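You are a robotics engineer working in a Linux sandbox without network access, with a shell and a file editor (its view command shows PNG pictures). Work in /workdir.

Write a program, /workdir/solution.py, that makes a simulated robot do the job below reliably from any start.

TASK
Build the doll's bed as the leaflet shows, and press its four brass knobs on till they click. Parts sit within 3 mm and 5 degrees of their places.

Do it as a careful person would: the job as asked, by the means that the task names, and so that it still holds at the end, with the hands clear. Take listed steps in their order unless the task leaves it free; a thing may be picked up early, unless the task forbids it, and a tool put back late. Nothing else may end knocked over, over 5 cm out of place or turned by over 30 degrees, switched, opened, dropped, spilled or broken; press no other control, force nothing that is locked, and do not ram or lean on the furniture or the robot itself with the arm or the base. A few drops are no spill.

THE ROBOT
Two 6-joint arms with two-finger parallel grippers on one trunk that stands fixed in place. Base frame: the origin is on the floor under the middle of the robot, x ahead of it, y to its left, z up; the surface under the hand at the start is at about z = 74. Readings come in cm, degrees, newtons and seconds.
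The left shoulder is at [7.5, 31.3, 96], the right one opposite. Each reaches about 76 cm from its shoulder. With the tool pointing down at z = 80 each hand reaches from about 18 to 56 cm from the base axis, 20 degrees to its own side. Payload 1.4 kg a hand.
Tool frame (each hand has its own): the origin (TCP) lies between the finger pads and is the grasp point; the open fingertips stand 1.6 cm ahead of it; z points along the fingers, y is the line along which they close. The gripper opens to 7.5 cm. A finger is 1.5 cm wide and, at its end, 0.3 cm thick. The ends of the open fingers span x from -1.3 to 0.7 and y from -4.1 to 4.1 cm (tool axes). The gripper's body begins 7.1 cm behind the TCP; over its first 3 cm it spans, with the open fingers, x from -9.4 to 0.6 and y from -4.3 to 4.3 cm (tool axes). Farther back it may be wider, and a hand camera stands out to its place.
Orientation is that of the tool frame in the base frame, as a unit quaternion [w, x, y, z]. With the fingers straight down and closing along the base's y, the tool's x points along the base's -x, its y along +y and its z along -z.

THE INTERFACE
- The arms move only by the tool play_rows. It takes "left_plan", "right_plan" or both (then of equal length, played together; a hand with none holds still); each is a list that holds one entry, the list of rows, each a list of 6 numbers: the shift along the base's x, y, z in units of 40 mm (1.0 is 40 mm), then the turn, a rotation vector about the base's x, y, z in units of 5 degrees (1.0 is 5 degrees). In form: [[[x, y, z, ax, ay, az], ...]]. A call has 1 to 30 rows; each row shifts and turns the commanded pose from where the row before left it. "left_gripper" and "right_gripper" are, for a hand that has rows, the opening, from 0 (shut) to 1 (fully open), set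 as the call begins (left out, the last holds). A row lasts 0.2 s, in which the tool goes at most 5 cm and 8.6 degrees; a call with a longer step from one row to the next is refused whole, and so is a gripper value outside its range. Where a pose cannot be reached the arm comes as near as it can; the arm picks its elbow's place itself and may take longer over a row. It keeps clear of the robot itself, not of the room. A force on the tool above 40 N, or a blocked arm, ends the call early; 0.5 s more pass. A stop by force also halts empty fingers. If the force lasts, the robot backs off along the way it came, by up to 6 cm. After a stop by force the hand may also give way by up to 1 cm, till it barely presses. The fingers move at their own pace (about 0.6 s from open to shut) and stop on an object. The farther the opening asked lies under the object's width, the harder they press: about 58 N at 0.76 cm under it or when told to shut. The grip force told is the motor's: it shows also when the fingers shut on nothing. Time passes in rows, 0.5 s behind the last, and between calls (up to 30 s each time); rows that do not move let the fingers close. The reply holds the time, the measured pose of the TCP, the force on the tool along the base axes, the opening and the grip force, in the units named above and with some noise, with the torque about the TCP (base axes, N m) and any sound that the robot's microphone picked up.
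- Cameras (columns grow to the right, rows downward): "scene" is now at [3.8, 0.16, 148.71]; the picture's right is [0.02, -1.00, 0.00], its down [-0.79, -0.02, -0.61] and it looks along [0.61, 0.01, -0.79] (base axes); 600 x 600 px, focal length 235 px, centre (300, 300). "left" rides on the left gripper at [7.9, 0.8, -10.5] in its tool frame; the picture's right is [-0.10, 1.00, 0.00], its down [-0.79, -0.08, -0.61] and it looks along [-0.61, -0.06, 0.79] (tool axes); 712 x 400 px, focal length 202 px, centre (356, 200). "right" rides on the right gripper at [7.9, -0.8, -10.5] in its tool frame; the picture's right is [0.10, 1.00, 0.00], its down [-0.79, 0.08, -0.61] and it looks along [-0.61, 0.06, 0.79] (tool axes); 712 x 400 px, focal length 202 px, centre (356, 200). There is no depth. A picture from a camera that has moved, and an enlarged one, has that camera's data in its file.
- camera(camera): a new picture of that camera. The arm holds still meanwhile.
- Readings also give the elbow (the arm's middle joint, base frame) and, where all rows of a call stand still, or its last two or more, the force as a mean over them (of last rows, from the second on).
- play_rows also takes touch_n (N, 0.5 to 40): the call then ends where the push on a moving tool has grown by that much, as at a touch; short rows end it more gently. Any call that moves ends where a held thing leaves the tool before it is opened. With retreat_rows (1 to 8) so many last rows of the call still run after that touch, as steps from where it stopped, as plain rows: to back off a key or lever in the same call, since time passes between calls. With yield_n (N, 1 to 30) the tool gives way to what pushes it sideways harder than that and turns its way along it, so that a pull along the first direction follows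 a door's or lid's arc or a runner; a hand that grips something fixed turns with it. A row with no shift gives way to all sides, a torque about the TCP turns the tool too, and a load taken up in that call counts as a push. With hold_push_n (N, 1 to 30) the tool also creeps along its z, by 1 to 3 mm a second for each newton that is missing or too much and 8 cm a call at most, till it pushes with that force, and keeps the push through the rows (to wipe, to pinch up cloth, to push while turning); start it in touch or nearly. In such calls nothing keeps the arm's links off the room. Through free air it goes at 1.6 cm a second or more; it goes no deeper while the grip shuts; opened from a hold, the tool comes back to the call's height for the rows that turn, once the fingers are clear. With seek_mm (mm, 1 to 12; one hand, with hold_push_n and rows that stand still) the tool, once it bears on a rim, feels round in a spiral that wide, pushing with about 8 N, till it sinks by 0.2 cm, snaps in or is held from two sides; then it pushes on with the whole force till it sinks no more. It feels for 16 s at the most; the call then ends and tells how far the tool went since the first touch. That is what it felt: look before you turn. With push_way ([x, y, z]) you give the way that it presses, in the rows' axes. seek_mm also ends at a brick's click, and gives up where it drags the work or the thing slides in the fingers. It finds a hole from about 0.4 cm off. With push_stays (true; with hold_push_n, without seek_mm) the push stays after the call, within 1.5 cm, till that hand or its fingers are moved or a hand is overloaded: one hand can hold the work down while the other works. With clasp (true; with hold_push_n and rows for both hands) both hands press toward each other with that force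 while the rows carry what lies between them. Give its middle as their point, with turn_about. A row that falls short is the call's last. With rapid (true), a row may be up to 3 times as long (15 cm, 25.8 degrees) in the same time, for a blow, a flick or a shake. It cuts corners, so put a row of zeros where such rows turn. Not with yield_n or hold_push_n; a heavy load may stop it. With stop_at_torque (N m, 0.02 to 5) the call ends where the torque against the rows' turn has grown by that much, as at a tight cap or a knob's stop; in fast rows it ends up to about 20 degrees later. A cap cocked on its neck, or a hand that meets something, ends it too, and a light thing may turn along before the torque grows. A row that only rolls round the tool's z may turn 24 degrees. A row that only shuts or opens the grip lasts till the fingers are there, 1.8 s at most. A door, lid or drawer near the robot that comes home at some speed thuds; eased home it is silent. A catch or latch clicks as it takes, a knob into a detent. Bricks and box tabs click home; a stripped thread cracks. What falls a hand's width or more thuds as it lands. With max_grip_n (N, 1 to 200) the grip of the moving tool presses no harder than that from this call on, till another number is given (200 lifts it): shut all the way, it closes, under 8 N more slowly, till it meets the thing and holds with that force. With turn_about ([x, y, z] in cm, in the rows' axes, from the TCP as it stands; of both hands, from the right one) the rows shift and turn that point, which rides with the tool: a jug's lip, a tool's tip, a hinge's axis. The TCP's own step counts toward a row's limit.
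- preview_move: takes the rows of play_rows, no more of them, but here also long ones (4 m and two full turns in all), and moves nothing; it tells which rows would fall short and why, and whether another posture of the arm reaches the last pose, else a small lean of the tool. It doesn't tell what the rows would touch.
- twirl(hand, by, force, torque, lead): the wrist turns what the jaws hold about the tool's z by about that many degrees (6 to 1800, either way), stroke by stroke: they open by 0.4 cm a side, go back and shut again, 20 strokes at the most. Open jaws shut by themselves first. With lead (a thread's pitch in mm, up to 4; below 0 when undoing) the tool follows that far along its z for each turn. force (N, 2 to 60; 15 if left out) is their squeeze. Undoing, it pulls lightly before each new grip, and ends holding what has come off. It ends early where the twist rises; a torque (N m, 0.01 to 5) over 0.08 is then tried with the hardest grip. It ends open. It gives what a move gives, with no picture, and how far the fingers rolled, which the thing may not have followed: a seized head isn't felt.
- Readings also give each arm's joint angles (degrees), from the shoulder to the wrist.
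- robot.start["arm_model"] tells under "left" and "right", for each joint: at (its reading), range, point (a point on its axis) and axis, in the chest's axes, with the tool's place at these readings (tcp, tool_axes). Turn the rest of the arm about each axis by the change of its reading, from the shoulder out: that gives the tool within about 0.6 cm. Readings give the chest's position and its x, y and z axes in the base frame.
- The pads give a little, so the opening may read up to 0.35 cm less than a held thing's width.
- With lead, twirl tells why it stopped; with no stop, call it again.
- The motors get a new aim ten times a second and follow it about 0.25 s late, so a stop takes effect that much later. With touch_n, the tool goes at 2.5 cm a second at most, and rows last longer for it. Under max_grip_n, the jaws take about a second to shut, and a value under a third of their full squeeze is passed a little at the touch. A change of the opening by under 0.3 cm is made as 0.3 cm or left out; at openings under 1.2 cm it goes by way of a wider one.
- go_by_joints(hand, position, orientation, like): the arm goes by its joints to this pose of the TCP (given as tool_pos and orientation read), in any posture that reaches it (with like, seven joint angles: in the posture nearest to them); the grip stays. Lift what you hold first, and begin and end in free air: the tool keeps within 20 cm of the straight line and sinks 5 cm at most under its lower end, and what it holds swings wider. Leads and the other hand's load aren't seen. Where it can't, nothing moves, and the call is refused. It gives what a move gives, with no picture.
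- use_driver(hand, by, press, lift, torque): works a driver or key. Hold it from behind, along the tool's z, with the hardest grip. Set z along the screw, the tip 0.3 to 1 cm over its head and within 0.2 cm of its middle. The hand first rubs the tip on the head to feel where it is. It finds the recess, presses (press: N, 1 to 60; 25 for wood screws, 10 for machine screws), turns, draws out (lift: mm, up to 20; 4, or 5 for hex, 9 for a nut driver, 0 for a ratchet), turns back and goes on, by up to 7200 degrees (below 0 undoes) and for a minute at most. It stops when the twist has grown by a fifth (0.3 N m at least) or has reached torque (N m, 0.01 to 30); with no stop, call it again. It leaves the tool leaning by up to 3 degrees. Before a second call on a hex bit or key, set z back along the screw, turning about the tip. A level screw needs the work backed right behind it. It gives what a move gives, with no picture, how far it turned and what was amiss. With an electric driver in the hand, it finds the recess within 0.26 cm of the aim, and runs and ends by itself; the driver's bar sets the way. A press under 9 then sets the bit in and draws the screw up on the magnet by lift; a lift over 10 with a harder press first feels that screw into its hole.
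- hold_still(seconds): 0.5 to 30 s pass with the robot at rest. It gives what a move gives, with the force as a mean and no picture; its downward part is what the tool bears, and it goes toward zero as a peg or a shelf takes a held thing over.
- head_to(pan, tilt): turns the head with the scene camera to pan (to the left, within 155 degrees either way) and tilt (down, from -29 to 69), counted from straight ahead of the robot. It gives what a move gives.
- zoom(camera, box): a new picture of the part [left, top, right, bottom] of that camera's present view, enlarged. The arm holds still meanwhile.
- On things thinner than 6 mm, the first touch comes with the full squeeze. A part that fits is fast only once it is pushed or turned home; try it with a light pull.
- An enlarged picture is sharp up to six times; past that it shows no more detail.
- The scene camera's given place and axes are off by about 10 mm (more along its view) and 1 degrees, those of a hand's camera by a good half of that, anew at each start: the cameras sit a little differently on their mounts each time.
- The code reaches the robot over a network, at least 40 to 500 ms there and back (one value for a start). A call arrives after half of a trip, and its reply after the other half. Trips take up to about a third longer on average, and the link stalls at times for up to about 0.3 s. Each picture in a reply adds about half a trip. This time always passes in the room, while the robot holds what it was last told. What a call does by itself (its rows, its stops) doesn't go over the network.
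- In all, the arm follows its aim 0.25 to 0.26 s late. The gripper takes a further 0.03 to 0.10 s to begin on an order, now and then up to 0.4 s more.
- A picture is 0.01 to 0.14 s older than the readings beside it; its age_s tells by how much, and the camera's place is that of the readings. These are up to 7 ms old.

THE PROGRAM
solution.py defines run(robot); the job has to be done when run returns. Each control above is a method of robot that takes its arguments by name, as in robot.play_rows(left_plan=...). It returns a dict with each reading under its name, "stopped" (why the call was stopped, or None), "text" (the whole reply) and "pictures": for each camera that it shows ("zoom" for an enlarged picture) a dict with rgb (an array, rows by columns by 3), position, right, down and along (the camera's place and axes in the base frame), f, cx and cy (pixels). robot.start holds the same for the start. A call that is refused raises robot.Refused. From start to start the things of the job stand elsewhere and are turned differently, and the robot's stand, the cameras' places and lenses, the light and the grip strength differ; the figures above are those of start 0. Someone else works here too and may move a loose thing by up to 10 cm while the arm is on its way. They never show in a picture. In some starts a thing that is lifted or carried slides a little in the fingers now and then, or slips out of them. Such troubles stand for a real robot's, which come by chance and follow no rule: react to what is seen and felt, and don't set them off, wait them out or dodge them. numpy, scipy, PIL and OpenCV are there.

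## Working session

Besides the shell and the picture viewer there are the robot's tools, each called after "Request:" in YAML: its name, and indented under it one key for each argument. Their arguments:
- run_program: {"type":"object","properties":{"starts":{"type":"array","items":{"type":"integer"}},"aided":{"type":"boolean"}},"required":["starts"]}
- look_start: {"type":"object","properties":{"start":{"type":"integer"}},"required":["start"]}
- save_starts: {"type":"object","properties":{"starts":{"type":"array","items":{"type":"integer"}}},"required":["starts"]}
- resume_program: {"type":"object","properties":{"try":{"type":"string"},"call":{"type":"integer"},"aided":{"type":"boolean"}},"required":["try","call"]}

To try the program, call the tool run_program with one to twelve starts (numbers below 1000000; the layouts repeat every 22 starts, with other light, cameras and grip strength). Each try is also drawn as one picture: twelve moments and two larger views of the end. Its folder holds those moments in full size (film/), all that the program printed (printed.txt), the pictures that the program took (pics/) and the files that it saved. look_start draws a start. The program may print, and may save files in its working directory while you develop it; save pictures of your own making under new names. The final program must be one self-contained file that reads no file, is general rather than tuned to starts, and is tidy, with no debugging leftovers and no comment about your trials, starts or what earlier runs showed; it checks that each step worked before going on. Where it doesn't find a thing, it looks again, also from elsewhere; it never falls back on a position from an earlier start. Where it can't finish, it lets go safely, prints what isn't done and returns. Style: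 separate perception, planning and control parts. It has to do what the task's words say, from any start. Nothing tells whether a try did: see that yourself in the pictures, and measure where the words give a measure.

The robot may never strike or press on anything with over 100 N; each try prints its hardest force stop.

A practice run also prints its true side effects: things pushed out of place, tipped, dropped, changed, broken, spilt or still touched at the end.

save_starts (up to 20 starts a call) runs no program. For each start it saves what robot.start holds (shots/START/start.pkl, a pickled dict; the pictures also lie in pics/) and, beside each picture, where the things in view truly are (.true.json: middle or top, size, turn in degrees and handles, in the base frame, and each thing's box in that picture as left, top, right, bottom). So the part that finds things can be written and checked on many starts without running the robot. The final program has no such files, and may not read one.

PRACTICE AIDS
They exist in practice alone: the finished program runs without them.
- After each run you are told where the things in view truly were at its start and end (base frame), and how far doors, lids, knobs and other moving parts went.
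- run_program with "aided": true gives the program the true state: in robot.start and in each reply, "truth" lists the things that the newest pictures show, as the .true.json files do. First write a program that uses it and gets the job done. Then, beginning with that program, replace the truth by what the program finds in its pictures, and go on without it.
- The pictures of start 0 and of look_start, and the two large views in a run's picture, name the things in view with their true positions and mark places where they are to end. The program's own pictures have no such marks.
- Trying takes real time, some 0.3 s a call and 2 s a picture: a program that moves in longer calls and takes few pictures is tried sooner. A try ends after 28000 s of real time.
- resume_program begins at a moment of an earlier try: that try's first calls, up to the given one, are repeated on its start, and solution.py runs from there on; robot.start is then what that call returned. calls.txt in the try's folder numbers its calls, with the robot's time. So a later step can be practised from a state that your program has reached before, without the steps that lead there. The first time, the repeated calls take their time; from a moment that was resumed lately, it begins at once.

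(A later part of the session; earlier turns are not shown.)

Request:
run_program:
  starts: [20,21,49,52,60,63,66,67,68,69,72,79]
  aided: true

```text
start 20: the program ran to its end; ended at 1316 s after 979 calls; force stops 0; side effects: none; picture: runs/027_start20/film.png
truly, at the start (base frame, cm): short bed end middle [50.0, -21.5, 81.5], turned -90.0 degrees; side rail middle [47.5, 20.5, 76.4], turned 0.0 degrees; side rail middle [47.5, 25.2, 76.4], turned 0.0 degrees; bed slat middle [60.3, 29.6, 75.6], turned 171.0 degrees; bed slat middle [39.7, 36.0, 75.6], turned -90.0 degrees; bed slat middle [44.9, 36.0, 75.6], turned -90.0 degrees; bed slat middle [50.8, 41.1, 75.6], turned 98.0 degrees; bed slat middle [60.2, 39.8, 75.6], turned -134.0 degrees; tall heart panel middle [48.5, -36.0, 81.0], turned -90.0 degrees; short heart panel middle [48.5, -31.0, 78.5], turned -90.0 degrees; bed knob middle [37.5, -26.6, 76.0], turned 161.0 degrees; bed knob middle [49.3, -11.4, 76.0], turned -104.0 degrees; bed knob middle [39.3, -41.0, 76.0], turned 129.0 degrees; bed knob middle [45.3, -8.5, 76.0], turned 118.0 degrees; panel holder middle [48.5, -33.5, 76.3], turned -90.0 degrees; green felt board middle [49.0, 0.0, 74.4], turned -90.0 degrees
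truly, at the end (base frame, cm): short bed end middle [41.8, -16.8, 81.5], turned -90.0 degrees; side rail middle [35.9, -3.4, 80.9], turned -90.0 degrees; side rail middle [47.5, -3.3, 80.9], turned 90.0 degrees; bed slat middle [41.7, -8.1, 82.0], turned -179.0 degrees; bed slat middle [41.6, 6.3, 82.0], turned -179.0 degrees; bed slat middle [41.7, -12.9, 82.0], turned -179.0 degrees; bed slat middle [41.6, 1.5, 82.0], turned 1.0 degrees; bed slat middle [41.7, -3.3, 82.0], turned -179.0 degrees; tall heart panel middle [41.7, 10.2, 87.9], turned -89.0 degrees; short heart panel middle [41.8, -16.8, 85.4], turned -90.0 degrees; bed knob middle [33.3, -16.8, 88.8], turned -90.0 degrees; bed knob middle [50.1, 10.3, 92.8], turned -135.0 degrees; bed knob middle [50.3, -16.8, 88.8], turned -161.0 degrees; bed knob middle [33.1, 10.1, 92.8], turned -102.0 degrees
undone [] calls 979 pics 483 real 2438 cpu 213

start 21: the program ran to its end; ended at 1480 s after 928 calls; force stops 0; side effects: none; picture: runs/027_start21/film.png
truly, at the start (base frame, cm): short bed end middle [54.3, -15.0, 81.5], turned -151.0 degrees; side rail middle [52.5, 20.5, 76.4], turned 0.0 degrees; side rail middle [52.5, 25.2, 76.4], turned 0.0 degrees; bed slat middle [39.5, 36.0, 75.6], turned -90.0 degrees; bed slat middle [44.3, 43.3, 75.6], turned -100.0 degrees; bed slat middle [49.9, 36.0, 75.6], turned -90.0 degrees; bed slat middle [64.2, 35.2, 75.6], turned 153.0 degrees; bed slat middle [42.1, 11.2, 75.6], turned 155.0 degrees; tall heart panel middle [53.5, -36.0, 81.0], turned -90.0 degrees; short heart panel middle [53.5, -31.0, 78.5], turned -90.0 degrees; bed knob middle [37.8, -11.6, 76.0], turned -164.0 degrees; bed knob middle [52.7, 4.0, 76.0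], turned -104.0 degrees; bed knob middle [51.1, -43.4, 76.0], turned 91.0 degrees; bed knob middle [43.3, -14.6, 76.0], turned 18.0 degrees; panel holder middle [53.5, -33.5, 76.3], turned -90.0 degrees
truly, at the end (base frame, cm): short bed end middle [46.3, -16.7, 81.5], turned -90.0 degrees; side rail middle [40.6, -3.2, 80.9], turned -90.0 degrees; side rail middle [52.2, -3.2, 80.9], turned 90.0 degrees; bed slat middle [46.4, 6.4, 82.0], turned 180.0 degrees; bed slat middle [46.5, 1.6, 82.0], turned 180.0 degrees; bed slat middle [46.3, -12.8, 82.0], turned 180.0 degrees; bed slat middle [46.3, -3.2, 82.0], turned 180.0 degrees; bed slat middle [46.3, -8.0, 82.0], turned 180.0 degrees; tall heart panel middle [46.4, 10.3, 87.9], turned -90.0 degrees; short heart panel middle [46.3, -16.7, 85.4], turned -91.0 degrees; bed knob middle [54.8, -16.7, 88.8], turned -133.0 degrees; bed knob middle [54.9, 10.3, 92.8], turned 104.0 degrees; bed knob middle [37.8, -16.7, 88.8], turned -178.0 degrees; bed knob middle [37.9, 10.3, 92.8], turned 131.0 degrees
undone [] calls 928 pics 452 real 2419 cpu 202

start 49: the program ran to its end; ended at 1555 s after 1024 calls; force stops 0; side effects: none; picture: runs/027_start49/film.png
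truly, at the start (base frame, cm): short bed end middle [48.9, 0.0, 81.5], turned 10.0 degrees; side rail middle [49.6, 34.5, 76.4], turned -177.0 degrees; side rail middle [47.5, 40.2, 76.4], turned 0.0 degrees; bed slat middle [34.3, 56.3, 75.6], turned 89.0 degrees; bed slat middle [39.7, 51.0, 75.6], turned -90.0 degrees; bed slat middle [34.5, 24.4, 75.6], turned 100.0 degrees; bed slat middle [50.1, 51.0, 75.6], turned -90.0 degrees; tall heart panel middle [48.5, -21.0, 81.0], turned -90.0 degrees; short heart panel middle [48.5, -16.0, 78.5], turned -90.0 degrees; bed knob middle [41.2, 1.1, 76.0], turned 51.0 degrees; bed knob middle [58.7, -0.7, 76.0], turned -164.0 degrees; bed knob middle [34.8, 9.1, 76.0], turned -169.0 degrees; bed knob middle [43.3, -31.1, 75.1], turned -12.0 degrees; panel holder middle [48.5, -18.5, 76.3], turned -90.0 degrees; tall bed end middle [56.0, 28.5, 83.5], turned -90.0 degrees; green felt board middle [49.0, 15.0, 74.4], turned -90.0 degrees
truly, at the end (base frame, cm): short bed end middle [41.0, -7.8, 81.5], turned 90.0 degrees; side rail middle [46.9, 5.7, 80.9], turned 90.0 degrees; side rail middle [35.3, 5.7, 80.9], turned -90.0 degrees; bed slat middle [41.2, 15.3, 82.0], turned 0.0 degrees; bed slat middle [41.0, -3.9, 82.0], turned 180.0 degrees; bed slat middle [41.1, 10.5, 82.0], turned -180.0 degrees; bed slat middle [41.0, 0.9, 82.0], turned 180.0 degrees; bed slat middle [41.0, 5.7, 82.0], turned 0.0 degrees; tall heart panel middle [41.1, 19.2, 87.9], turned -90.0 degrees; short heart panel middle [41.0, -7.8, 85.4], turned -91.0 degrees; bed knob middle [32.7, 19.2, 92.8], turned -175.0 degrees; bed knob middle [49.7, 19.2, 92.8], turned -170.0 degrees; bed knob middle [49.5, -7.8, 88.8], turned -177.0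 degrees; bed knob middle [32.5, -7.8, 88.8], turned -111.0 degrees; tall bed end middle [41.2, 19.2, 83.5], turned -90.0 degrees
undone [] calls 1024 pics 486 real 2536 cpu 217

start 52: the program ran to its end; ended at 1604 s after 1116 calls; force stops 0; side effects: none; picture: runs/027_start52/film.png
truly, at the start (base frame, cm): short bed end middle [49.0, -35.7, 81.5], turned -164.0 degrees; side rail middle [47.5, -16.9, 76.4], turned -15.0 degrees; side rail middle [47.5, 5.2, 76.4], turned 0.0 degrees; bed slat middle [32.2, 25.8, 75.4], turned -118.0 degrees; bed slat middle [37.2, -3.5, 75.6], turned -161.0 degrees; bed slat middle [44.6, 17.5, 75.6], turned 95.0 degrees; bed slat middle [53.6, 17.6, 75.6], turned 75.0 degrees; bed slat middle [61.0, 16.6, 75.6], turned 98.0 degrees; tall heart panel middle [48.5, -56.0, 81.0], turned -90.0 degrees; short heart panel middle [48.5, -51.0, 78.5], turned -90.0 degrees; bed knob middle [29.3, -21.5, 75.1], turned 100.0 degrees; bed knob middle [38.9, -34.2, 76.0], turned 47.0 degrees; bed knob middle [35.7, -27.4, 76.0], turned 23.0 degrees; green felt board middle [49.0, -20.0, 74.4], turned -90.0 degrees; tall bed end middle [56.0, -6.5, 83.5], turned -90.0 degrees; panel holder middle [48.5, -53.5, 76.3], turned -90.0 degrees
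truly, at the end (base frame, cm): short bed end middle [42.4, -8.1, 81.5], turned -88.0 degrees; side rail middle [36.2, 5.2, 80.9], turned -88.0 degrees; side rail middle [47.9, 5.6, 80.9], turned 91.0 degrees; bed slat middle [42.0, 10.1, 82.0], turned -178.0 degrees; bed slat middle [42.3, -4.2, 82.0], turned -178.0 degrees; bed slat middle [42.1, 0.6, 82.0], turned -178.0 degrees; bed slat middle [41.7, 14.9, 82.0], turned 2.0 degrees; bed slat middle [42.0, 5.4, 82.0], turned -178.0 degrees; tall heart panel middle [41.8, 18.8, 87.9], turned -88.0 degrees; short heart panel middle [42.4, -8.1, 85.4], turned -88.0 degrees; bed knob middle [33.2, 18.6, 92.8], turned -134.0 degrees; bed knob middle [50.2, 19.1, 92.8], turned -149.0 degrees; bed knob middle [50.9, -7.9, 88.8], turned -73.0 degrees; bed knob middle [33.9, -8.4, 88.8], turned -150.0 degrees; tall bed end middle [41.7, 18.8, 83.5], turned -88.0 degrees
undone [] calls 1116 pics 550 real 2858 cpu 236

start 60: the program ran to its end; ended at 1998 s after 1200 calls; force stops 0; side effects: none; picture: runs/027_start60/film.png
truly, at the start (base frame, cm): short bed end middle [39.5, -42.7, 81.5], turned 78.0 degrees; side rail middle [47.8, -13.3, 76.4], turned 174.0 degrees; side rail middle [47.5, 5.2, 76.4], turned 0.0 degrees; bed slat middle [34.3, 21.1, 75.6], turned 84.0 degrees; bed slat middle [39.7, 16.0, 75.6], turned -90.0 degrees; bed slat middle [44.9, 16.0, 75.6], turned -90.0 degrees; bed slat middle [61.5, 16.6, 75.6], turned 79.0 degrees; bed slat middle [55.3, 16.0, 75.6], turned -90.0 degrees; tall heart panel middle [48.5, -56.0, 81.0], turned -90.0 degrees; short heart panel middle [48.5, -51.0, 78.5], turned -90.0 degrees; bed knob middle [35.5, -5.4, 76.0], turned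 178.0 degrees; bed knob middle [40.4, -34.4, 76.0], turned 106.0 degrees; bed knob middle [38.8, -27.6, 76.0], turned -82.0 degrees; bed knob middle [45.2, -61.6, 76.0], turned 76.0 degrees; green felt board middle [49.0, -20.0, 74.4], turned -90.0 degrees; panel holder middle [48.5, -53.5, 76.3], turned -90.0 degrees
truly, at the end (base frame, cm): short bed end middle [40.1, -29.2, 81.5], turned 88.0 degrees; side rail middle [46.4, -15.9, 80.9], turned -92.0 degrees; side rail middle [34.8, -15.4, 80.9], turned 88.0 degrees; bed slat middle [41.0, -6.1, 82.0], turned 177.0 degrees; bed slat middle [40.1, -25.2, 82.0], turned 177.0 degrees; bed slat middle [40.8, -10.9, 82.0], turned -3.0 degrees; bed slat middle [40.6, -15.6, 82.0], turned 177.0 degrees; bed slat middle [40.4, -20.4, 82.0], turned -3.0 degrees; tall heart panel middle [41.2, -2.2, 87.9], turned -93.0 degrees; short heart panel middle [40.1, -29.2, 85.4], turned -92.0 degrees; bed knob middle [32.7, -1.8, 92.8], turned -87.0 degrees; bed knob middle [48.6, -29.5, 88.8], turned -145.0 degrees; bed knob middle [49.7, -2.6, 92.9], turned -169.0 degrees; bed knob middle [31.6, -28.8, 88.8], turned -105.0 degrees
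undone ["the far knob of the tall end hasn't clicked"] calls 1200 pics 543 real 3309 cpu 230

start 63: the program ran to its end; ended at 1786 s after 1173 calls; force stops 0; side effects: none; picture: runs/027_start63/film.png
truly, at the start (base frame, cm): short bed end middle [58.6, -12.7, 81.5], turned -47.0 degrees; side rail middle [52.5, 25.5, 76.4], turned 0.0 degrees; side rail middle [69.8, 30.2, 76.4], turned -6.0 degrees; bed slat middle [35.3, 44.5, 75.4], turned -82.0 degrees; bed slat middle [44.7, 41.0, 75.6], turned -90.0 degrees; bed slat middle [48.7, 47.5, 75.6], turned 91.0 degrees; bed slat middle [55.1, 41.0, 75.6], turned -90.0 degrees; bed slat middle [67.4, 36.3, 75.6], turned 171.0 degrees; tall heart panel middle [53.5, -31.0, 81.0], turned -90.0 degrees; short heart panel middle [53.5, -26.0, 78.5], turned -90.0 degrees; bed knob middle [37.9, -2.5, 76.0], turned -101.0 degrees; bed knob middle [42.0, -16.6, 76.0], turned -120.0 degrees; bed knob middle [45.9, -1.4, 76.0], turned 41.0 degrees; bed knob middle [47.2, -40.7, 75.1], turned -94.0 degrees; panel holder middle [53.5, -28.5, 76.3], turned -90.0 degrees; tall bed end middle [61.0, 18.5, 83.5], turned -90.0 degrees
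truly, at the end (base frame, cm): short bed end middle [46.9, -14.8, 81.5], turned -89.0 degrees; side rail middle [52.5, -1.2, 80.9], turned 91.0 degrees; side rail middle [40.9, -1.4, 80.9], turned -89.0 degrees; bed slat middle [46.7, -6.1, 82.0], turned -179.0 degrees; bed slat middle [46.6, 8.3, 82.0], turned -179.0 degrees; bed slat middle [46.7, -10.9, 82.0], turned 1.0 degrees; bed slat middle [46.6, 3.5, 82.0], turned -179.0 degrees; bed slat middle [46.6, -1.3, 82.0], turned -179.0 degrees; tall heart panel middle [46.6, 12.2, 87.9], turned -89.0 degrees; short heart panel middle [46.9, -14.8, 85.4], turned -89.0 degrees; bed knob middle [55.4, -14.6, 88.8], turned -131.0 degrees; bed knob middle [38.1, 12.1, 92.8], turned -95.0 degrees; bed knob middle [55.1, 12.3, 92.9], turned 134.0 degrees; bed knob middle [38.4, -14.9, 88.8], turned 137.0 degrees
undone ["the far knob of the tall end hasn't clicked"] calls 1173 pics 532 real 3002 cpu 221

start 66: the program ran to its end; ended at 1548 s after 1006 calls; force stops 0; side effects: none; picture: runs/027_start66/film.png
truly, at the start (base frame, cm): short bed end middle [53.3, -15.5, 81.5], turned 13.0 degrees; side rail middle [47.5, 20.5, 76.4], turned 0.0 degrees; side rail middle [47.5, 25.2, 76.4], turned 0.0 degrees; bed slat middle [36.5, 39.1, 75.6], turned -90.0 degrees; bed slat middle [39.7, 36.0, 75.6], turned -90.0 degrees; bed slat middle [45.3, 42.6, 75.6], turned -89.0 degrees; bed slat middle [57.4, 34.8, 75.6], turned -9.0 degrees; bed slat middle [59.9, 45.9, 75.0], turned -176.0 degrees; tall heart panel middle [48.5, -36.0, 81.0], turned -90.0 degrees; short heart panel middle [48.5, -31.0, 78.5], turned -90.0 degrees; bed knob middle [45.7, -14.6, 76.0], turned -1.0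 degrees; bed knob middle [34.6, -20.9, 76.0], turned 122.0 degrees; bed knob middle [37.4, -5.6, 76.0], turned -112.0 degrees; bed knob middle [44.5, -46.8, 75.4], turned -81.0 degrees; panel holder middle [48.5, -33.5, 76.3], turned -90.0 degrees
truly, at the end (base frame, cm): short bed end middle [41.0, -15.1, 81.5], turned 89.0 degrees; side rail middle [35.4, -1.5, 80.9], turned -91.0 degrees; side rail middle [47.0, -1.7, 80.9], turned 89.0 degrees; bed slat middle [41.2, 3.2, 82.0], turned 179.0 degrees; bed slat middle [41.0, -6.4, 82.0], turned 179.0 degrees; bed slat middle [41.3, 8.0, 82.0], turned 179.0 degrees; bed slat middle [41.1, -11.2, 82.0], turned -1.0 degrees; bed slat middle [41.2, -1.6, 82.0], turned 179.0 degrees; tall heart panel middle [41.4, 11.8, 87.9], turned -91.0 degrees; short heart panel middle [41.0, -15.1, 85.4], turned -91.0 degrees; bed knob middle [49.9, 11.7, 92.8], turned -120.0 degrees; bed knob middle [32.9, 12.0, 92.8], turned -153.0 degrees; bed knob middle [49.5, -15.3, 88.8], turned -140.0 degrees; bed knob middle [32.5, -15.0, 88.8], turned 177.0 degrees
undone [] calls 1006 pics 506 real 3060 cpu 228

start 67: the program ran to its end; ended at 1549 s after 1282 calls; force stops 0; side effects: none; picture: runs/027_start67/film.png
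truly, at the start (base frame, cm): short bed end middle [60.4, -25.1, 81.5], turned -85.0 degrees; side rail middle [52.5, 15.5, 76.4], turned 0.0 degrees; side rail middle [52.5, 20.2, 76.4], turned 0.0 degrees; bed slat middle [37.3, 31.8, 75.6], turned -112.0 degrees; bed slat middle [44.7, 31.0, 75.6], turned -90.0 degrees; bed slat middle [49.9, 31.0, 75.6], turned -90.0 degrees; bed slat middle [55.1, 31.0, 75.6], turned -90.0 degrees; bed slat middle [67.7, 29.1, 75.6], turned 85.0 degrees; tall heart panel middle [53.5, -41.0, 81.0], turned -90.0 degrees; short heart panel middle [53.5, -36.0, 78.5], turned -90.0 degrees; bed knob middle [41.4, -14.7, 76.0], turned 25.0 degrees; bed knob middle [34.4, -41.1, 75.1], turned 84.0 degrees; bed knob middle [56.9, -16.8, 76.0], turned 53.0 degrees; bed knob middle [44.5, -28.5, 76.0], turned 48.0 degrees; panel holder middle [53.5, -38.5, 76.3], turned -90.0 degrees
truly, at the end (base frame, cm): short bed end middle [46.8, -18.7, 81.5], turned -89.0 degrees; side rail middle [40.7, -5.3, 80.9], turned -89.0 degrees; side rail middle [52.4, -5.1, 80.9], turned 91.0 degrees; bed slat middle [46.3, 4.4, 82.0], turned -179.0 degrees; bed slat middle [46.4, -0.4, 82.0], turned -179.0 degrees; bed slat middle [46.7, -14.8, 82.0], turned -179.0 degrees; bed slat middle [46.6, -10.0, 82.0], turned -179.0 degrees; bed slat middle [46.5, -5.2, 82.0], turned 1.0 degrees; tall heart panel middle [46.3, 8.2, 87.9], turned -89.0 degrees; short heart panel middle [46.8, -18.7, 85.4], turned -89.0 degrees; bed knob middle [55.3, -18.5, 88.8], turned -100.0 degrees; bed knob middle [38.3, -18.9, 88.8], turned -112.0 degrees; bed knob middle [54.8, 8.4, 92.9], turned -162.0 degrees; bed knob middle [37.8, 8.1, 92.8], turned 158.0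 degrees
undone ["the far knob of the tall end hasn't clicked"] calls 1282 pics 606 real 2842 cpu 268

start 68: the program ran to its end; ended at 1541 s after 1196 calls; force stops 0; side effects: none; picture: runs/027_start68/film.png
truly, at the start (base frame, cm): short bed end middle [60.2, -22.0, 81.5], turned 5.0 degrees; side rail middle [52.5, 15.5, 76.4], turned 0.0 degrees; side rail middle [52.5, 20.2, 76.4], turned 0.0 degrees; bed slat middle [39.5, 31.0, 75.6], turned -90.0 degrees; bed slat middle [48.2, 40.8, 74.7], turned 176.0 degrees; bed slat middle [49.9, 31.0, 75.6], turned -90.0 degrees; bed slat middle [55.1, 31.0, 75.6], turned -90.0 degrees; bed slat middle [68.2, 34.7, 75.6], turned -23.0 degrees; tall heart panel middle [53.5, -41.0, 81.0], turned -90.0 degrees; short heart panel middle [53.5, -36.0, 78.5], turned -90.0 degrees; bed knob middle [41.0, 9.0, 76.0], turned 104.0 degrees; bed knob middle [39.9, -16.2, 76.0], turned 84.0 degrees; bed knob middle [50.9, -3.3, 76.0], turned -44.0 degrees; bed knob middle [37.9, -12.0, 76.0], turned -18.0 degrees; green felt board middle [54.0, -5.0, 74.4], turned -90.0 degrees; tall bed end middle [61.0, 8.5, 83.5], turned -90.0 degrees
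truly, at the end (base frame, cm): short bed end middle [46.5, -20.4, 81.5], turned 90.0 degrees; side rail middle [52.3, -6.9, 80.9], turned 90.0 degrees; side rail middle [40.7, -6.9, 80.9], turned -90.0 degrees; bed slat middle [46.4, 2.7, 82.0], turned -179.0 degrees; bed slat middle [46.4, -6.9, 82.0], turned -179.0 degrees; bed slat middle [46.5, -16.5, 82.0], turned -179.0 degrees; bed slat middle [46.3, -2.1, 82.0], turned -180.0 degrees; bed slat middle [46.5, -11.7, 82.0], turned 0.0 degrees; tall heart panel middle [46.3, 6.6, 87.9], turned -90.0 degrees; short heart panel middle [46.6, -20.4, 85.4], turned -90.0 degrees; bed knob middle [55.0, -20.4, 88.8], turned -164.0 degrees; bed knob middle [54.9, 6.7, 92.9], turned -179.0 degrees; bed knob middle [40.1, -45.9, 76.3], turned -134.0 degrees; bed knob middle [37.9, 6.5, 92.8], turned 128.0 degrees
undone ["the near knob of the short end isn't in", "the far knob of the tall end hasn't clicked"] calls 1196 pics 579 real 2609 cpu 233

start 69: the program ran to its end; ended at 1286 s after 935 calls; force stops 0; side effects: none; picture: runs/027_start69/film.png
truly, at the start (base frame, cm): short bed end middle [56.2, -9.0, 81.5], turned 179.0 degrees; side rail middle [52.5, 25.5, 76.4], turned 0.0 degrees; side rail middle [52.5, 30.2, 76.4], turned 0.0 degrees; bed slat middle [36.9, 46.6, 75.6], turned -91.0 degrees; bed slat middle [44.8, 8.6, 75.6], turned -78.0 degrees; bed slat middle [56.2, 10.3, 75.6], turned 153.0 degrees; bed slat middle [58.0, 40.7, 75.6], turned 76.0 degrees; bed slat middle [68.1, 40.3, 75.6], turned -50.0 degrees; tall heart panel middle [53.5, -31.0, 81.0], turned -90.0 degrees; short heart panel middle [53.5, -26.0, 78.5], turned -90.0 degrees; bed knob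 middle [45.0, -11.4, 76.0], turned 76.0 degrees; bed knob middle [38.3, -8.5, 76.0], turned -92.0 degrees; bed knob middle [40.8, -33.7, 76.0], turned -62.0 degrees; bed knob middle [49.8, -36.2, 76.0], turned -149.0 degrees; panel holder middle [53.5, -28.5, 76.3], turned -90.0 degrees; tall bed end middle [61.0, 18.5, 83.5], turned -90.0 degrees
truly, at the end (base frame, cm): short bed end middle [46.8, -13.2, 81.5], turned -90.0 degrees; side rail middle [40.9, 0.2, 80.9], turned -90.0 degrees; side rail middle [52.5, 0.3, 80.9], turned 90.0 degrees; bed slat middle [46.7, 9.8, 82.0], turned -179.0 degrees; bed slat middle [46.7, 5.1, 82.0], turned 0.0 degrees; bed slat middle [46.7, -9.3, 82.0], turned -179.0 degrees; bed slat middle [46.8, -4.5, 82.0], turned 1.0 degrees; bed slat middle [46.7, 0.3, 82.0], turned 0.0 degrees; tall heart panel middle [46.7, 13.7, 87.9], turned -89.0 degrees; short heart panel middle [46.9, -13.2, 85.4], turned -90.0 degrees; bed knob middle [55.3, -13.1, 88.8], turned 14.0 degrees; bed knob middle [38.2, 13.6, 92.8], turned -124.0 degrees; bed knob middle [55.2, 13.8, 92.8], turned -103.0 degrees; bed knob middle [38.3, -13.3, 88.8], turned -166.0 degrees
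undone [] calls 935 pics 460 real 2161 cpu 199

start 72: the program ran to its end; ended at 1568 s after 1159 calls; force stops 0; side effects: none; picture: runs/027_start72/film.png
truly, at the start (base frame, cm): short bed end middle [52.6, 1.7, 81.5], turned 136.0 degrees; side rail middle [60.3, 49.5, 76.4], turned 89.0 degrees; side rail middle [47.5, 30.2, 76.4], turned 0.0 degrees; bed slat middle [48.6, 47.9, 75.6], turned 119.0 degrees; bed slat middle [39.7, 41.0, 75.6], turned -90.0 degrees; bed slat middle [46.0, 25.0, 75.6], turned -172.0 degrees; bed slat middle [29.7, 14.7, 74.7], turned 92.0 degrees; bed slat middle [55.3, 41.0, 75.6], turned -90.0 degrees; tall heart panel middle [48.5, -31.0, 81.0], turned -90.0 degrees; short heart panel middle [48.5, -26.0, 78.5], turned -90.0 degrees; bed knob middle [31.3, -20.8, 76.0], turned -22.0 degrees; bed knob middle [48.2, -10.2, 76.0], turned -86.0 degrees; bed knob middle [34.5, -13.7, 76.0], turned 74.0 degrees; bed knob middle [29.5, -32.4, 75.1], turned 127.0 degrees; panel holder middle [48.5, -28.5, 76.3], turned -90.0 degrees; green felt board middle [49.0, 5.0, 74.4], turned -90.0 degrees
truly, at the end (base frame, cm): short bed end middle [41.5, -11.5, 81.5], turned 90.0 degrees; side rail middle [35.5, 1.9, 80.9], turned 91.0 degrees; side rail middle [47.1, 2.0, 80.9], turned -90.0 degrees; bed slat middle [41.3, -2.8, 82.0], turned -179.0 degrees; bed slat middle [41.4, -7.6, 82.0], turned -179.0 degrees; bed slat middle [41.2, 6.8, 82.0], turned -179.0 degrees; bed slat middle [41.2, 11.6, 82.0], turned -179.0 degrees; bed slat middle [41.2, 2.0, 82.0], turned -179.0 degrees; tall heart panel middle [47.6, -37.4, 76.3], turned 90.0 degrees; short heart panel middle [48.5, -25.8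, 78.5], turned -90.0 degrees; bed knob middle [38.0, -20.9, 76.0], turned -43.0 degrees; bed knob middle [52.1, -19.7, 76.0], turned 66.0 degrees; bed knob middle [36.8, -35.3, 76.0], turned -25.0 degrees; bed knob middle [29.5, -32.4, 75.1], turned 127.0 degrees; tall bed end middle [41.2, 15.5, 83.5], turned -89.0 degrees
undone ["the tall panel isn't in", "the short panel isn't in"] calls 1159 pics 573 real 2681 cpu 229

start 79: the program ran to its end; ended at 1493 s after 995 calls; force stops 0; side effects: none; picture: runs/027_start79/film.png
truly, at the start (base frame, cm): short bed end middle [51.2, -20.1, 81.5], turned 78.0 degrees; side rail middle [47.5, 10.5, 76.4], turned 0.0 degrees; side rail middle [47.5, 15.2, 76.4], turned 0.0 degrees; bed slat middle [39.1, 23.6, 75.6], turned -132.0 degrees; bed slat middle [49.5, 31.7, 75.6], turned -78.0 degrees; bed slat middle [31.7, 1.7, 75.6], turned 72.0 degrees; bed slat middle [56.9, 19.9, 75.6], turned 172.0 degrees; bed slat middle [60.1, 32.5, 75.6], turned -94.0 degrees; tall heart panel middle [48.5, -46.0, 81.0], turned -90.0 degrees; short heart panel middle [48.5, -41.0, 78.5], turned -90.0 degrees; bed knob middle [31.2, -11.1, 76.0], turned 21.0 degrees; bed knob middle [38.4, -22.5, 76.0], turned -120.0 degrees; bed knob middle [42.8, -12.2, 76.0], turned -151.0 degrees; green felt board middle [49.0, -10.0, 74.4], turned -90.0 degrees; tall bed end middle [56.0, 3.5, 83.5], turned -90.0 degrees; panel holder middle [48.5, -43.5, 76.3], turned -90.0 degrees
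truly, at the end (base frame, cm): short bed end middle [41.7, -28.3, 81.5], turned 90.0 degrees; side rail middle [47.4, -14.8, 80.9], turned 90.0 degrees; side rail middle [35.8, -14.9, 80.9], turned 90.0 degrees; bed slat middle [41.6, -5.2, 82.0], turned -180.0 degrees; bed slat middle [41.6, -10.0, 82.0], turned 1.0 degrees; bed slat middle [41.6, -24.4, 82.0], turned -179.0 degrees; bed slat middle [41.6, -19.6, 82.0], turned -180.0 degrees; bed slat middle [41.6, -14.8, 82.0], turned -180.0 degrees; tall heart panel middle [41.6, -1.3, 87.9], turned -90.0 degrees; short heart panel middle [41.7, -28.3, 85.4], turned -89.0 degrees; bed knob middle [33.1, -1.3, 92.8], turned 105.0 degrees; bed knob middle [33.2, -28.4, 88.8], turned 112.0 degrees; bed knob middle [50.1, -1.3, 92.8], turned -160.0 degrees; bed knob middle [50.2, -28.2, 88.8], turned -109.0 degrees
undone [] calls 995 pics 508 real 2500 cpu 224
```

```bash
cd /workdir; ls; ls runs | tail -20; pgrep -af mix.py; grep -E "FAIL|LOOP|CRASH|NOPRESS|NOSQ|!R" /tmp/mix1.txt | head -20; wc -l /tmp/mix1.txt; wc -l src/*.py
```

```text
bak
dev
pics
runs
shots
solution.py
src
start0
026_start55
026_start56
026_start58
026_start59
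026_start60
026_start61
026_start62
026_start63
027_start20
027_start21
027_start49
027_start52
027_start60
027_start63
027_start66
027_start67
027_start68
027_start69
027_start72
027_start79
102 n15 y5 3s csL4 ckR5 ckR6 ckR7 eL2 eR1 _L7 rL3/2 rL2/1 sL1 sL1 sL2 sL3 sL9~ pR3 pR1 kR4/2 kR1/3 _R4 kR1/0 FAIL near knob of the short end[] = 20 15s
133 n15 y-1 3s ckR4 ckR3 ckL4 eL2 eR3 _L5 rR2/1 _L4 rL2/0 sL1 sL2 sL1 _L4 sL1 sL6~ pR2 pR1 kL1/2 kR1/1 kR1/0 FAIL near knob of the short end[] = 20 10s
163 n15 y-16 4s csR3 ckR3 ckR4 eR2 eR1 rR1/0 rR2/0 sR1 sR4 sL1 _L3 sR1 sL5~ pR1 pR1 kR3/3 kR1/0 kR1/0 FAIL near knob of the short end[] = 18 15s
174 n15 y-2 4s csR4 ckR8 ckR5 ckL4 eL2 eR3 rR6~/1 rL3/0 sL1 sR0 sL1 sL5~ FAIL slat 3[] pR2 pR1 kR1/3 kR1/2 kL1/0 _R7 kR1/0 = 19 17s
183 n15 y0 4s ckR3 eL2 eR2 _L5 rR2/2 _L5 rL2/0 sL1 sL2 sL1 sL2 sL4 pR2 pR1 kR2/2 kR1/2 kR3/0 FAIL near knob of the short end[] = 17 11s
186 n15 y-11 8s ckR6 ckR3 eL2 eR1 rR2/0 rL3/0 sL1 _L4 sR1 sL3 sL3 _L5 sL1 pR1 pR0 kR1/3 kR1/0 _R5 kR1/0 FAIL near knob of the short end[] = 19 28s
205 n15 y-0 3s ceR5 ckR4 ckR6 eL2 eR1 _L5 rR2/1 _L5 rL2/0 sL1 sL2 sL1 _L4 sL1 sL7~ pR2 pR1 kR1/3 kR2/2 _R5 kR1/0 FAIL near knob of the short end[] = 21 16s
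221 n15 y-0 4s csL4 ckR5 ckL5 eL2 eR2 rR6~/2 rL3/0 sL1 sL2 sL1 sL5~ FAIL slat 3[] pR2 pR1 kL1/3 kR1/2 kR1/0 kR1/0 = 17 14s
310 n15 y-11 3s ckR4 ckR3 ckR4 eL2 eR1 rR2/0 rL3/0 sL1 _L4 sR2 sL1 sL2 sL3 pR1 pR0 kR1/3 kR1/0 kR1/0 FAIL near knob of the short end[] = 18 9s
336 n15 y-3 3s csL4 ckR3 eL2 eR2 rR6~/1 rL3/0 sL1 sL3 sL1 sL5~ FAIL slat 3[] pR2 pR1 kR3/5 kR2/2 kR1/0 FAIL near knob of the short end[] = 15 12s
255 /tmp/mix1.txt
   264 src/a_geometry.py
   117 src/b_models.py
   213 src/b_robot.py
   317 src/c_fit.py
   304 src/d_find.py
   308 src/e_world.py
   298 src/f_grasps.py
   465 src/g_plan.py
   176 src/h_drive.py
   420 src/i_hand.py
   262 src/j_job.py
  3144 total
```

```bash
cd /workdir; cat dev/press.py; python dev/press.py '027_*' 2>&1 | head -220
```

```text
import sys,glob,re,numpy as np
for d in sorted(sum([glob.glob('/workdir/runs/'+p) for p in sys.argv[1:]],[])):
    try: L=open(d+'/log.txt').read().split('\n')
    except: continue
    cur=None; name=''
    for l in L:
        t=l.split()
        if len(t)<3: continue
        if t[2]=='----' and t[3]=='press': name=t[4]+' '+t[8]
        if t[2]=='PRESS': cur=[f"{d.split('/')[-1]} {t[0]} {name} {t[-3][0]}{t[-1]} tilt{re.search(r' t([0-9.]+)',l).group(1)}"]; n=None; ev=''
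        elif cur is None: continue
        elif t[2]=='grip' and t[3]=='0.00': cur.append('w'+t[5])
        elif t[2]=='newtons': n=t[3]
        elif t[2]=='!!': ev+=''.join(k[0].upper() for k in('snap','pop','thud','blocked','force') if k in l)
        elif t[2]=='bear':
            a=[np.array(x.replace(',',' ').split(),float) for x in re.findall(r'\[([^\]]*)\]',l)]
            cur.append(f"{n}:{a[2][2]:.0f}/{a[1][1]:.1f}{ev}" if n else ev); n=None; ev=''
        elif t[2] in('PRESSED','SETBACK'): print(' '.join(cur),ev); cur=None
027_start20 659 far tall l21 tilt1.4 w2.03 12:8/0.2 18:16/0.3 24:19/0.5 29:24/0.7 29:24/0.7 35:29/1.2 35:3/0.1  
027_start20 680 far tall l20 tilt0.4 w2.02 12:11/0.1 18:15/0.3 24:22/0.4 29:25/0.6 29:25/0.5 35:31/1.1 35:31/1.1 35:32/1.1  
027_start20 703 far tall l20 tilt0.5 w2.02 12:9/0.2 18:16/0.3 24:20/0.4 29:26/0.6 29:25/0.6 34:29/1.2 34:29/1.2 34:29/1.2 34:28/1.2  
027_start20 729 far tall l20 tilt0.3 w2.02 12:14/0.2 18:18/0.3 24:21/0.4 29:25/0.6S P 
027_start20 750 far tall l19 tilt0.6 w2.03 12:9/0.2 18:14/0.3 24:21/0.4 29:24/0.8S  
027_start20 843 far short r14 tilt1.5 w2.07 12:10/0.2 18:15/0.3 24:21/0.4 29:24/0.6S  
027_start20 902 near tall l9 tilt1.1 w2.02 12:8/0.2 18:13/0.3 24:20/0.4S  
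027_start20 958 near short r10 tilt0.3 w2.09 12:10/0.2 18:16/0.2 24:22/0.2 29:26/0.6 29:26/0.6 35:29/0.9S  
027_start21 669 far tall l27 tilt1.1 w2.05 12:4/0.3 18:19/0.4 24:22/0.6 28:26/0.7 28:25/0.6 28:26/0.6 28:25/0.6  
027_start21 691 far tall l26 tilt0.8 w2.01 12:10/0.3 18:13/0.4 24:20/0.6 29:24/1.1 29:23/1.1 31:25/1.4 31:25/1.4 31:25/1.4 S 
027_start21 752 far short r21 tilt0.9 w2.01 12:10/0.3 18:14/0.4 24:20/0.5 29:26/0.7S  
027_start21 827 near tall l10 tilt0.2 w2.05 12:11/0.2 18:16/0.3 24:21/0.3 29:26/0.4 29:26/0.4 35:28/1.1S  
027_start21 910 near short r10 tilt0.7 w2.08 12:8/0.1 18:14/0.3 24:21/0.5S  
027_start49 776 far tall l14 tilt1.6 w2.04 12:7/0.3 18:14/0.4 24:17/0.7S  
027_start49 837 far short r15 tilt0.4 w2.06 12:12/0.1 18:17/0.3 24:22/0.4 29:26/0.5S  
027_start49 913 near tall l10 tilt0.2 w2.10 12:8/0.1 18:13/0.1 24:19/0.2 29:22/0.7 29:22/0.7 35:26/1.1S  
027_start49 1007 near short r10 tilt0.5 w2.06 12:11/0.1 18:15/0.3 24:22/0.4S  
027_start52 852 far tall l15 tilt0.4 w2.10 12:14/0.3 18:14/0.4 24:21/0.6S  
027_start52 933 far short r16 tilt0.6 w2.03 12:11/0.3 18:15/0.5 24:20/0.7S  
027_start52 1023 near tall l10 tilt0.5 w2.03 12:9/0.1 18:14/0.2 24:20/0.4S  
027_start52 1097 near short r10 tilt0.3 w2.10 12:8/0.1 18:14/0.2 24:20/0.3 29:25/0.6S  
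027_start60 624 far tall r28 tilt1.9 w2.11 12:8/0.2 18:15/0.3 24:20/0.4 29:24/0.9 29:24/0.9 29:23/0.9 29:24/0.9  
027_start60 646 far tall r27 tilt0.5 w2.11 12:9/0.2 18:16/0.3 24:21/0.4 29:26/0.5 29:26/0.5 33:4/0.1B  
027_start60 669 far tall r26 tilt0.7 w2.11 12:8/0.2 18:17/0.3 24:19/0.4 28:23/0.6 28:23/0.6 28:24/0.6 28:25/0.6 28:24/0.6 28:22/0.6  
027_start60 695 far tall r26 tilt0.6 w2.04 12:15/0.1 18:16/0.2 24:21/0.3 29:23/0.9 29:23/0.9 31:23/1.1 31:23/1.1 31:24/1.1 31:23/1.1 31:23/1.1  
027_start60 723 far tall r26 tilt0.6 w2.13 12:9/0.2 18:13/0.3 24:20/0.3 29:26/0.4 29:26/0.4 33:31/0.8 33:31/0.8 33:31/0.8 33:30/0.8 33:30/0.8 33:30/0.8  
027_start60 753 far tall r27 tilt0.4 w2.11 12:11/0.2 18:12/0.4 24:20/0.5 28:23/1.0 28:23/1.0 28:22/0.9 28:23/1.0 28:22/1.0 28:22/0.9 28:24/0.9 28:22/0.9  
027_start60 780 far tall r26 tilt0.6 w2.01 12:4/0.2 18:15/0.3 24:22/0.4 29:24/0.8 29:24/0.8 33:4/0.1B  
027_start60 988 far short r9 tilt1.3 w2.06 12:12/0.1 18:16/0.2 24:21/0.4 29:24/0.5S  
027_start60 1055 near tall l16 tilt2.0 w2.09 12:9/0.2 18:14/0.2 24:20/0.5 29:23/1.2 29:23/1.2 35:28/1.6S  
027_start60 1161 near short r11 tilt0.9 w2.04 12:7/0.1 18:14/0.1 24:19/0.2 29:23/0.4 29:24/0.4 35:26/0.8 35:27/0.8  
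027_start60 1180 near short r10 tilt0.2 w2.02 12:9/0.1 18:16/0.2 24:20/0.3 29:24/0.5 29:24/0.5 35:27/0.9S P S
027_start63 777 far tall l26 tilt1.6 w2.03 12:8/0.3 18:14/0.5 24:20/0.7 28:24/0.8 28:24/0.8 28:24/0.8 28:24/0.8  
027_start63 801 far tall l26 tilt0.6 w2.05 12:6/0.3 18:11/1.0 24:18/1.3 29:26/1.3 29:26/1.3 30:25/1.8 30:26/1.8 30:25/1.8  
027_start63 823 far tall l26 tilt0.7 w2.03 12:6/0.3 18:18/0.4 24:19/0.6 25:22/0.7 25:21/0.7 25:21/0.7 25:21/0.6 25:20/0.7 25:22/0.7  
027_start63 847 far tall l27 tilt0.3 w2.05 12:10/0.3 18:15/0.4 24:19/0.6 27:22/1.0 27:22/1.0 27:21/1.0 27:21/1.0 27:22/1.0 27:21/1.0 27:23/1.0  
027_start63 872 far tall l27 tilt0.3 w2.08 12:6/0.3 18:10/0.5 24:18/0.8 29:24/1.0 29:25/1.0 29:24/1.0 29:25/1.0 29:25/1.0 29:24/1.0 29:25/1.0 29:24/1.0  
027_start63 899 far tall l27 tilt0.1 w2.05 12:8/0.2 18:13/0.6 24:18/0.7 25:19/0.7 25:20/0.7 25:20/0.7 25:20/0.7 25:20/0.8 25:20/0.8 25:21/0.8 25:21/0.8  
027_start63 927 far tall l27 tilt0.3 w2.03 12:10/0.3 18:13/0.5 24:18/0.7 29:23/1.4 29:22/1.4 29:24/1.4 29:25/1.4 29:25/1.4 29:25/1.4 29:26/1.2 29:26/1.2  
027_start63 1006 far short r20 tilt0.7 w2.03 12:7/0.1 18:15/0.1 24:21/0.3S  
027_start63 1067 near tall l11 tilt1.6 w2.03 12:8/0.2 18:15/0.3 24:22/0.3 29:26/0.4 29:24/0.4 35:28/1.2S  
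027_start63 1152 near short r10 tilt0.6 w2.03 12:9/0.1 18:17/0.2 24:19/0.4S  
027_start66 667 far tall l21 tilt1.5 w2.11 12:14/0.0 18:16/0.1 24:22/0.1S  
027_start66 731 far short r10 tilt0.6 w2.03 12:9/0.3 18:17/0.5S  
027_start66 798 near tall l9 tilt1.0 w2.11 12:10/0.1 18:14/0.3 24:21/0.3 29:23/0.7 29:24/0.7 35:29/0.9S  
027_start66 944 near short r10 tilt0.1 w2.11 12:10/0.2 18:15/0.3 24:20/0.6S  
027_start67 754 far tall l35 tilt0.9 w2.03 12:8/0.2 18:16/0.4 24:19/0.5 24:20/0.5 24:20/0.5 24:21/0.5 24:21/0.5  
027_start67 776 far tall l34 tilt0.5 w2.03 12:8/0.3 18:16/0.4 24:19/0.5 27:22/0.6 27:23/0.6 27:22/0.6 27:24/0.6 27:22/0.6  
027_start67 801 far tall l35 tilt0.4 w2.03 12:11/0.2 18:15/0.3 23:21/0.4 23:21/0.4 23:20/0.4 23:22/0.4 23:20/0.4 23:21/0.4 23:22/0.4  
027_start67 826 far tall l34 tilt0.6 w2.03 12:10/0.2 18:19/0.3 24:20/0.4 25:23/0.4 25:22/0.4 25:24/0.4 25:23/0.4 25:23/0.4 25:23/0.4 25:23/0.4  
027_start67 853 far tall l35 tilt0.5 w2.03 12:8/0.2 18:14/0.4 24:19/0.5 26:23/0.6 26:21/0.7 26:22/0.7 26:21/0.7 26:22/0.7 26:21/0.7 26:22/0.7 26:21/0.7  
027_start67 882 far tall l35 tilt0.3 w2.03 12:9/0.2 18:16/0.3 23:19/0.4 23:20/0.4 23:19/0.4 23:19/0.4 23:21/0.4 23:20/0.4 23:20/0.4 23:20/0.4 23:20/0.4  
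027_start67 909 far tall l35 tilt0.4 w2.03 12:11/0.2 18:18/0.3 24:19/0.4 27:22/0.6 27:22/0.5 27:21/0.6 27:22/0.6 27:22/0.6 27:22/0.6 27:22/0.6 27:23/0.6  
027_start67 1022 far short r20 tilt0.2 w2.03 12:12/-0.2 18:15/-0.0 24:19/0.1 29:25/0.4 29:24/0.4 35:4/0.1SB  
027_start67 1152 near tall l10 tilt0.5 w2.07 12:12/0.1 18:16/0.4S  
027_start67 1225 near short r10 tilt0.2 w2.07 12:10/0.1 18:15/0.1 24:20/0.2 29:24/0.6S  
027_start68 767 far tall l35 tilt0.7 w2.11 12:13/0.2 18:17/0.3 24:3/0.1B  
027_start68 787 far tall l34 tilt0.7 w2.06 12:13/0.2 18:18/0.3 24:22/0.4 27:23/0.5 27:23/0.5 27:23/0.5 27:23/0.5 27:23/0.5  
027_start68 811 far tall l34 tilt0.6 w2.09 12:10/0.3 18:16/0.3 23:2/0.1B  
027_start68 829 far tall l34 tilt0.8 w2.09 12:10/0.2 18:16/0.3 24:19/0.4 24:20/0.4 24:20/0.4 24:20/0.4 24:20/0.4 24:20/0.4 24:22/0.4 24:20/0.4  
027_start68 854 far tall l34 tilt0.6 w2.09 12:9/0.2 18:15/0.3 24:21/0.4 26:21/0.6 26:21/0.6 26:21/0.6 26:22/0.6 26:21/0.6 26:21/0.6 26:21/0.6 26:21/0.6  
027_start68 881 far tall l34 tilt0.7 w2.11 12:12/0.2 18:17/0.3 22:3/0.1B  
027_start68 899 far tall l34 tilt0.6 w2.06 12:12/0.2 18:16/0.3 24:19/0.4 26:21/0.5 26:22/0.6 26:21/0.6 26:21/0.6 26:22/0.6 26:21/0.6 26:23/0.6 26:22/0.6  
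027_start68 970 far short r15 tilt0.6 w2.04 12:9/0.3 18:12/0.6 24:20/0.8 29:26/1.1 29:24/1.1 34:5/0.5B  
027_start68 993 far short r15 tilt0.0 w2.04 12:12/0.3 18:17/0.5 24:21/0.6 29:23/0.8 29:23/0.8 35:28/1.5 35:29/1.6S  
027_start68 1076 near tall l15 tilt0.9 w2.04 12:9/0.1 18:14/0.3 24:20/0.4 29:24/0.9 29:24/1.1 35:29/1.2 35:28/1.2  
027_start68 1099 near tall l10 tilt0.9 w2.04 12:10/0.2 18:16/0.2 24:21/0.3S  
027_start69 707 far tall l27 tilt1.0 w2.02 12:10/0.1 18:15/0.2 24:20/0.3S  
027_start69 773 far short r27 tilt0.4 w2.04 12:10/0.1 18:15/0.2 24:21/0.3S  
027_start69 844 near tall l11 tilt1.0 w2.09 12:10/0.1 18:15/0.2 24:21/0.2 29:24/0.6S  
027_start69 916 near short r9 tilt1.4 w2.04 12:11/0.1 18:17/0.2 24:20/0.4S  
027_start79 763 far tall r28 tilt1.1 w2.02 12:12/0.2 18:18/0.3S  
027_start79 822 far short r10 tilt0.3 w2.02 12:10/0.2 18:14/0.3 24:21/0.6S  
027_start79 885 near tall r9 tilt1.9 w2.01 12:13/0.1 18:16/0.2 24:21/0.4S  
027_start79 975 near short r10 tilt0.6 w2.07 12:9/0.1 18:15/0.2 24:21/0.3 29:23/0.5S  
```

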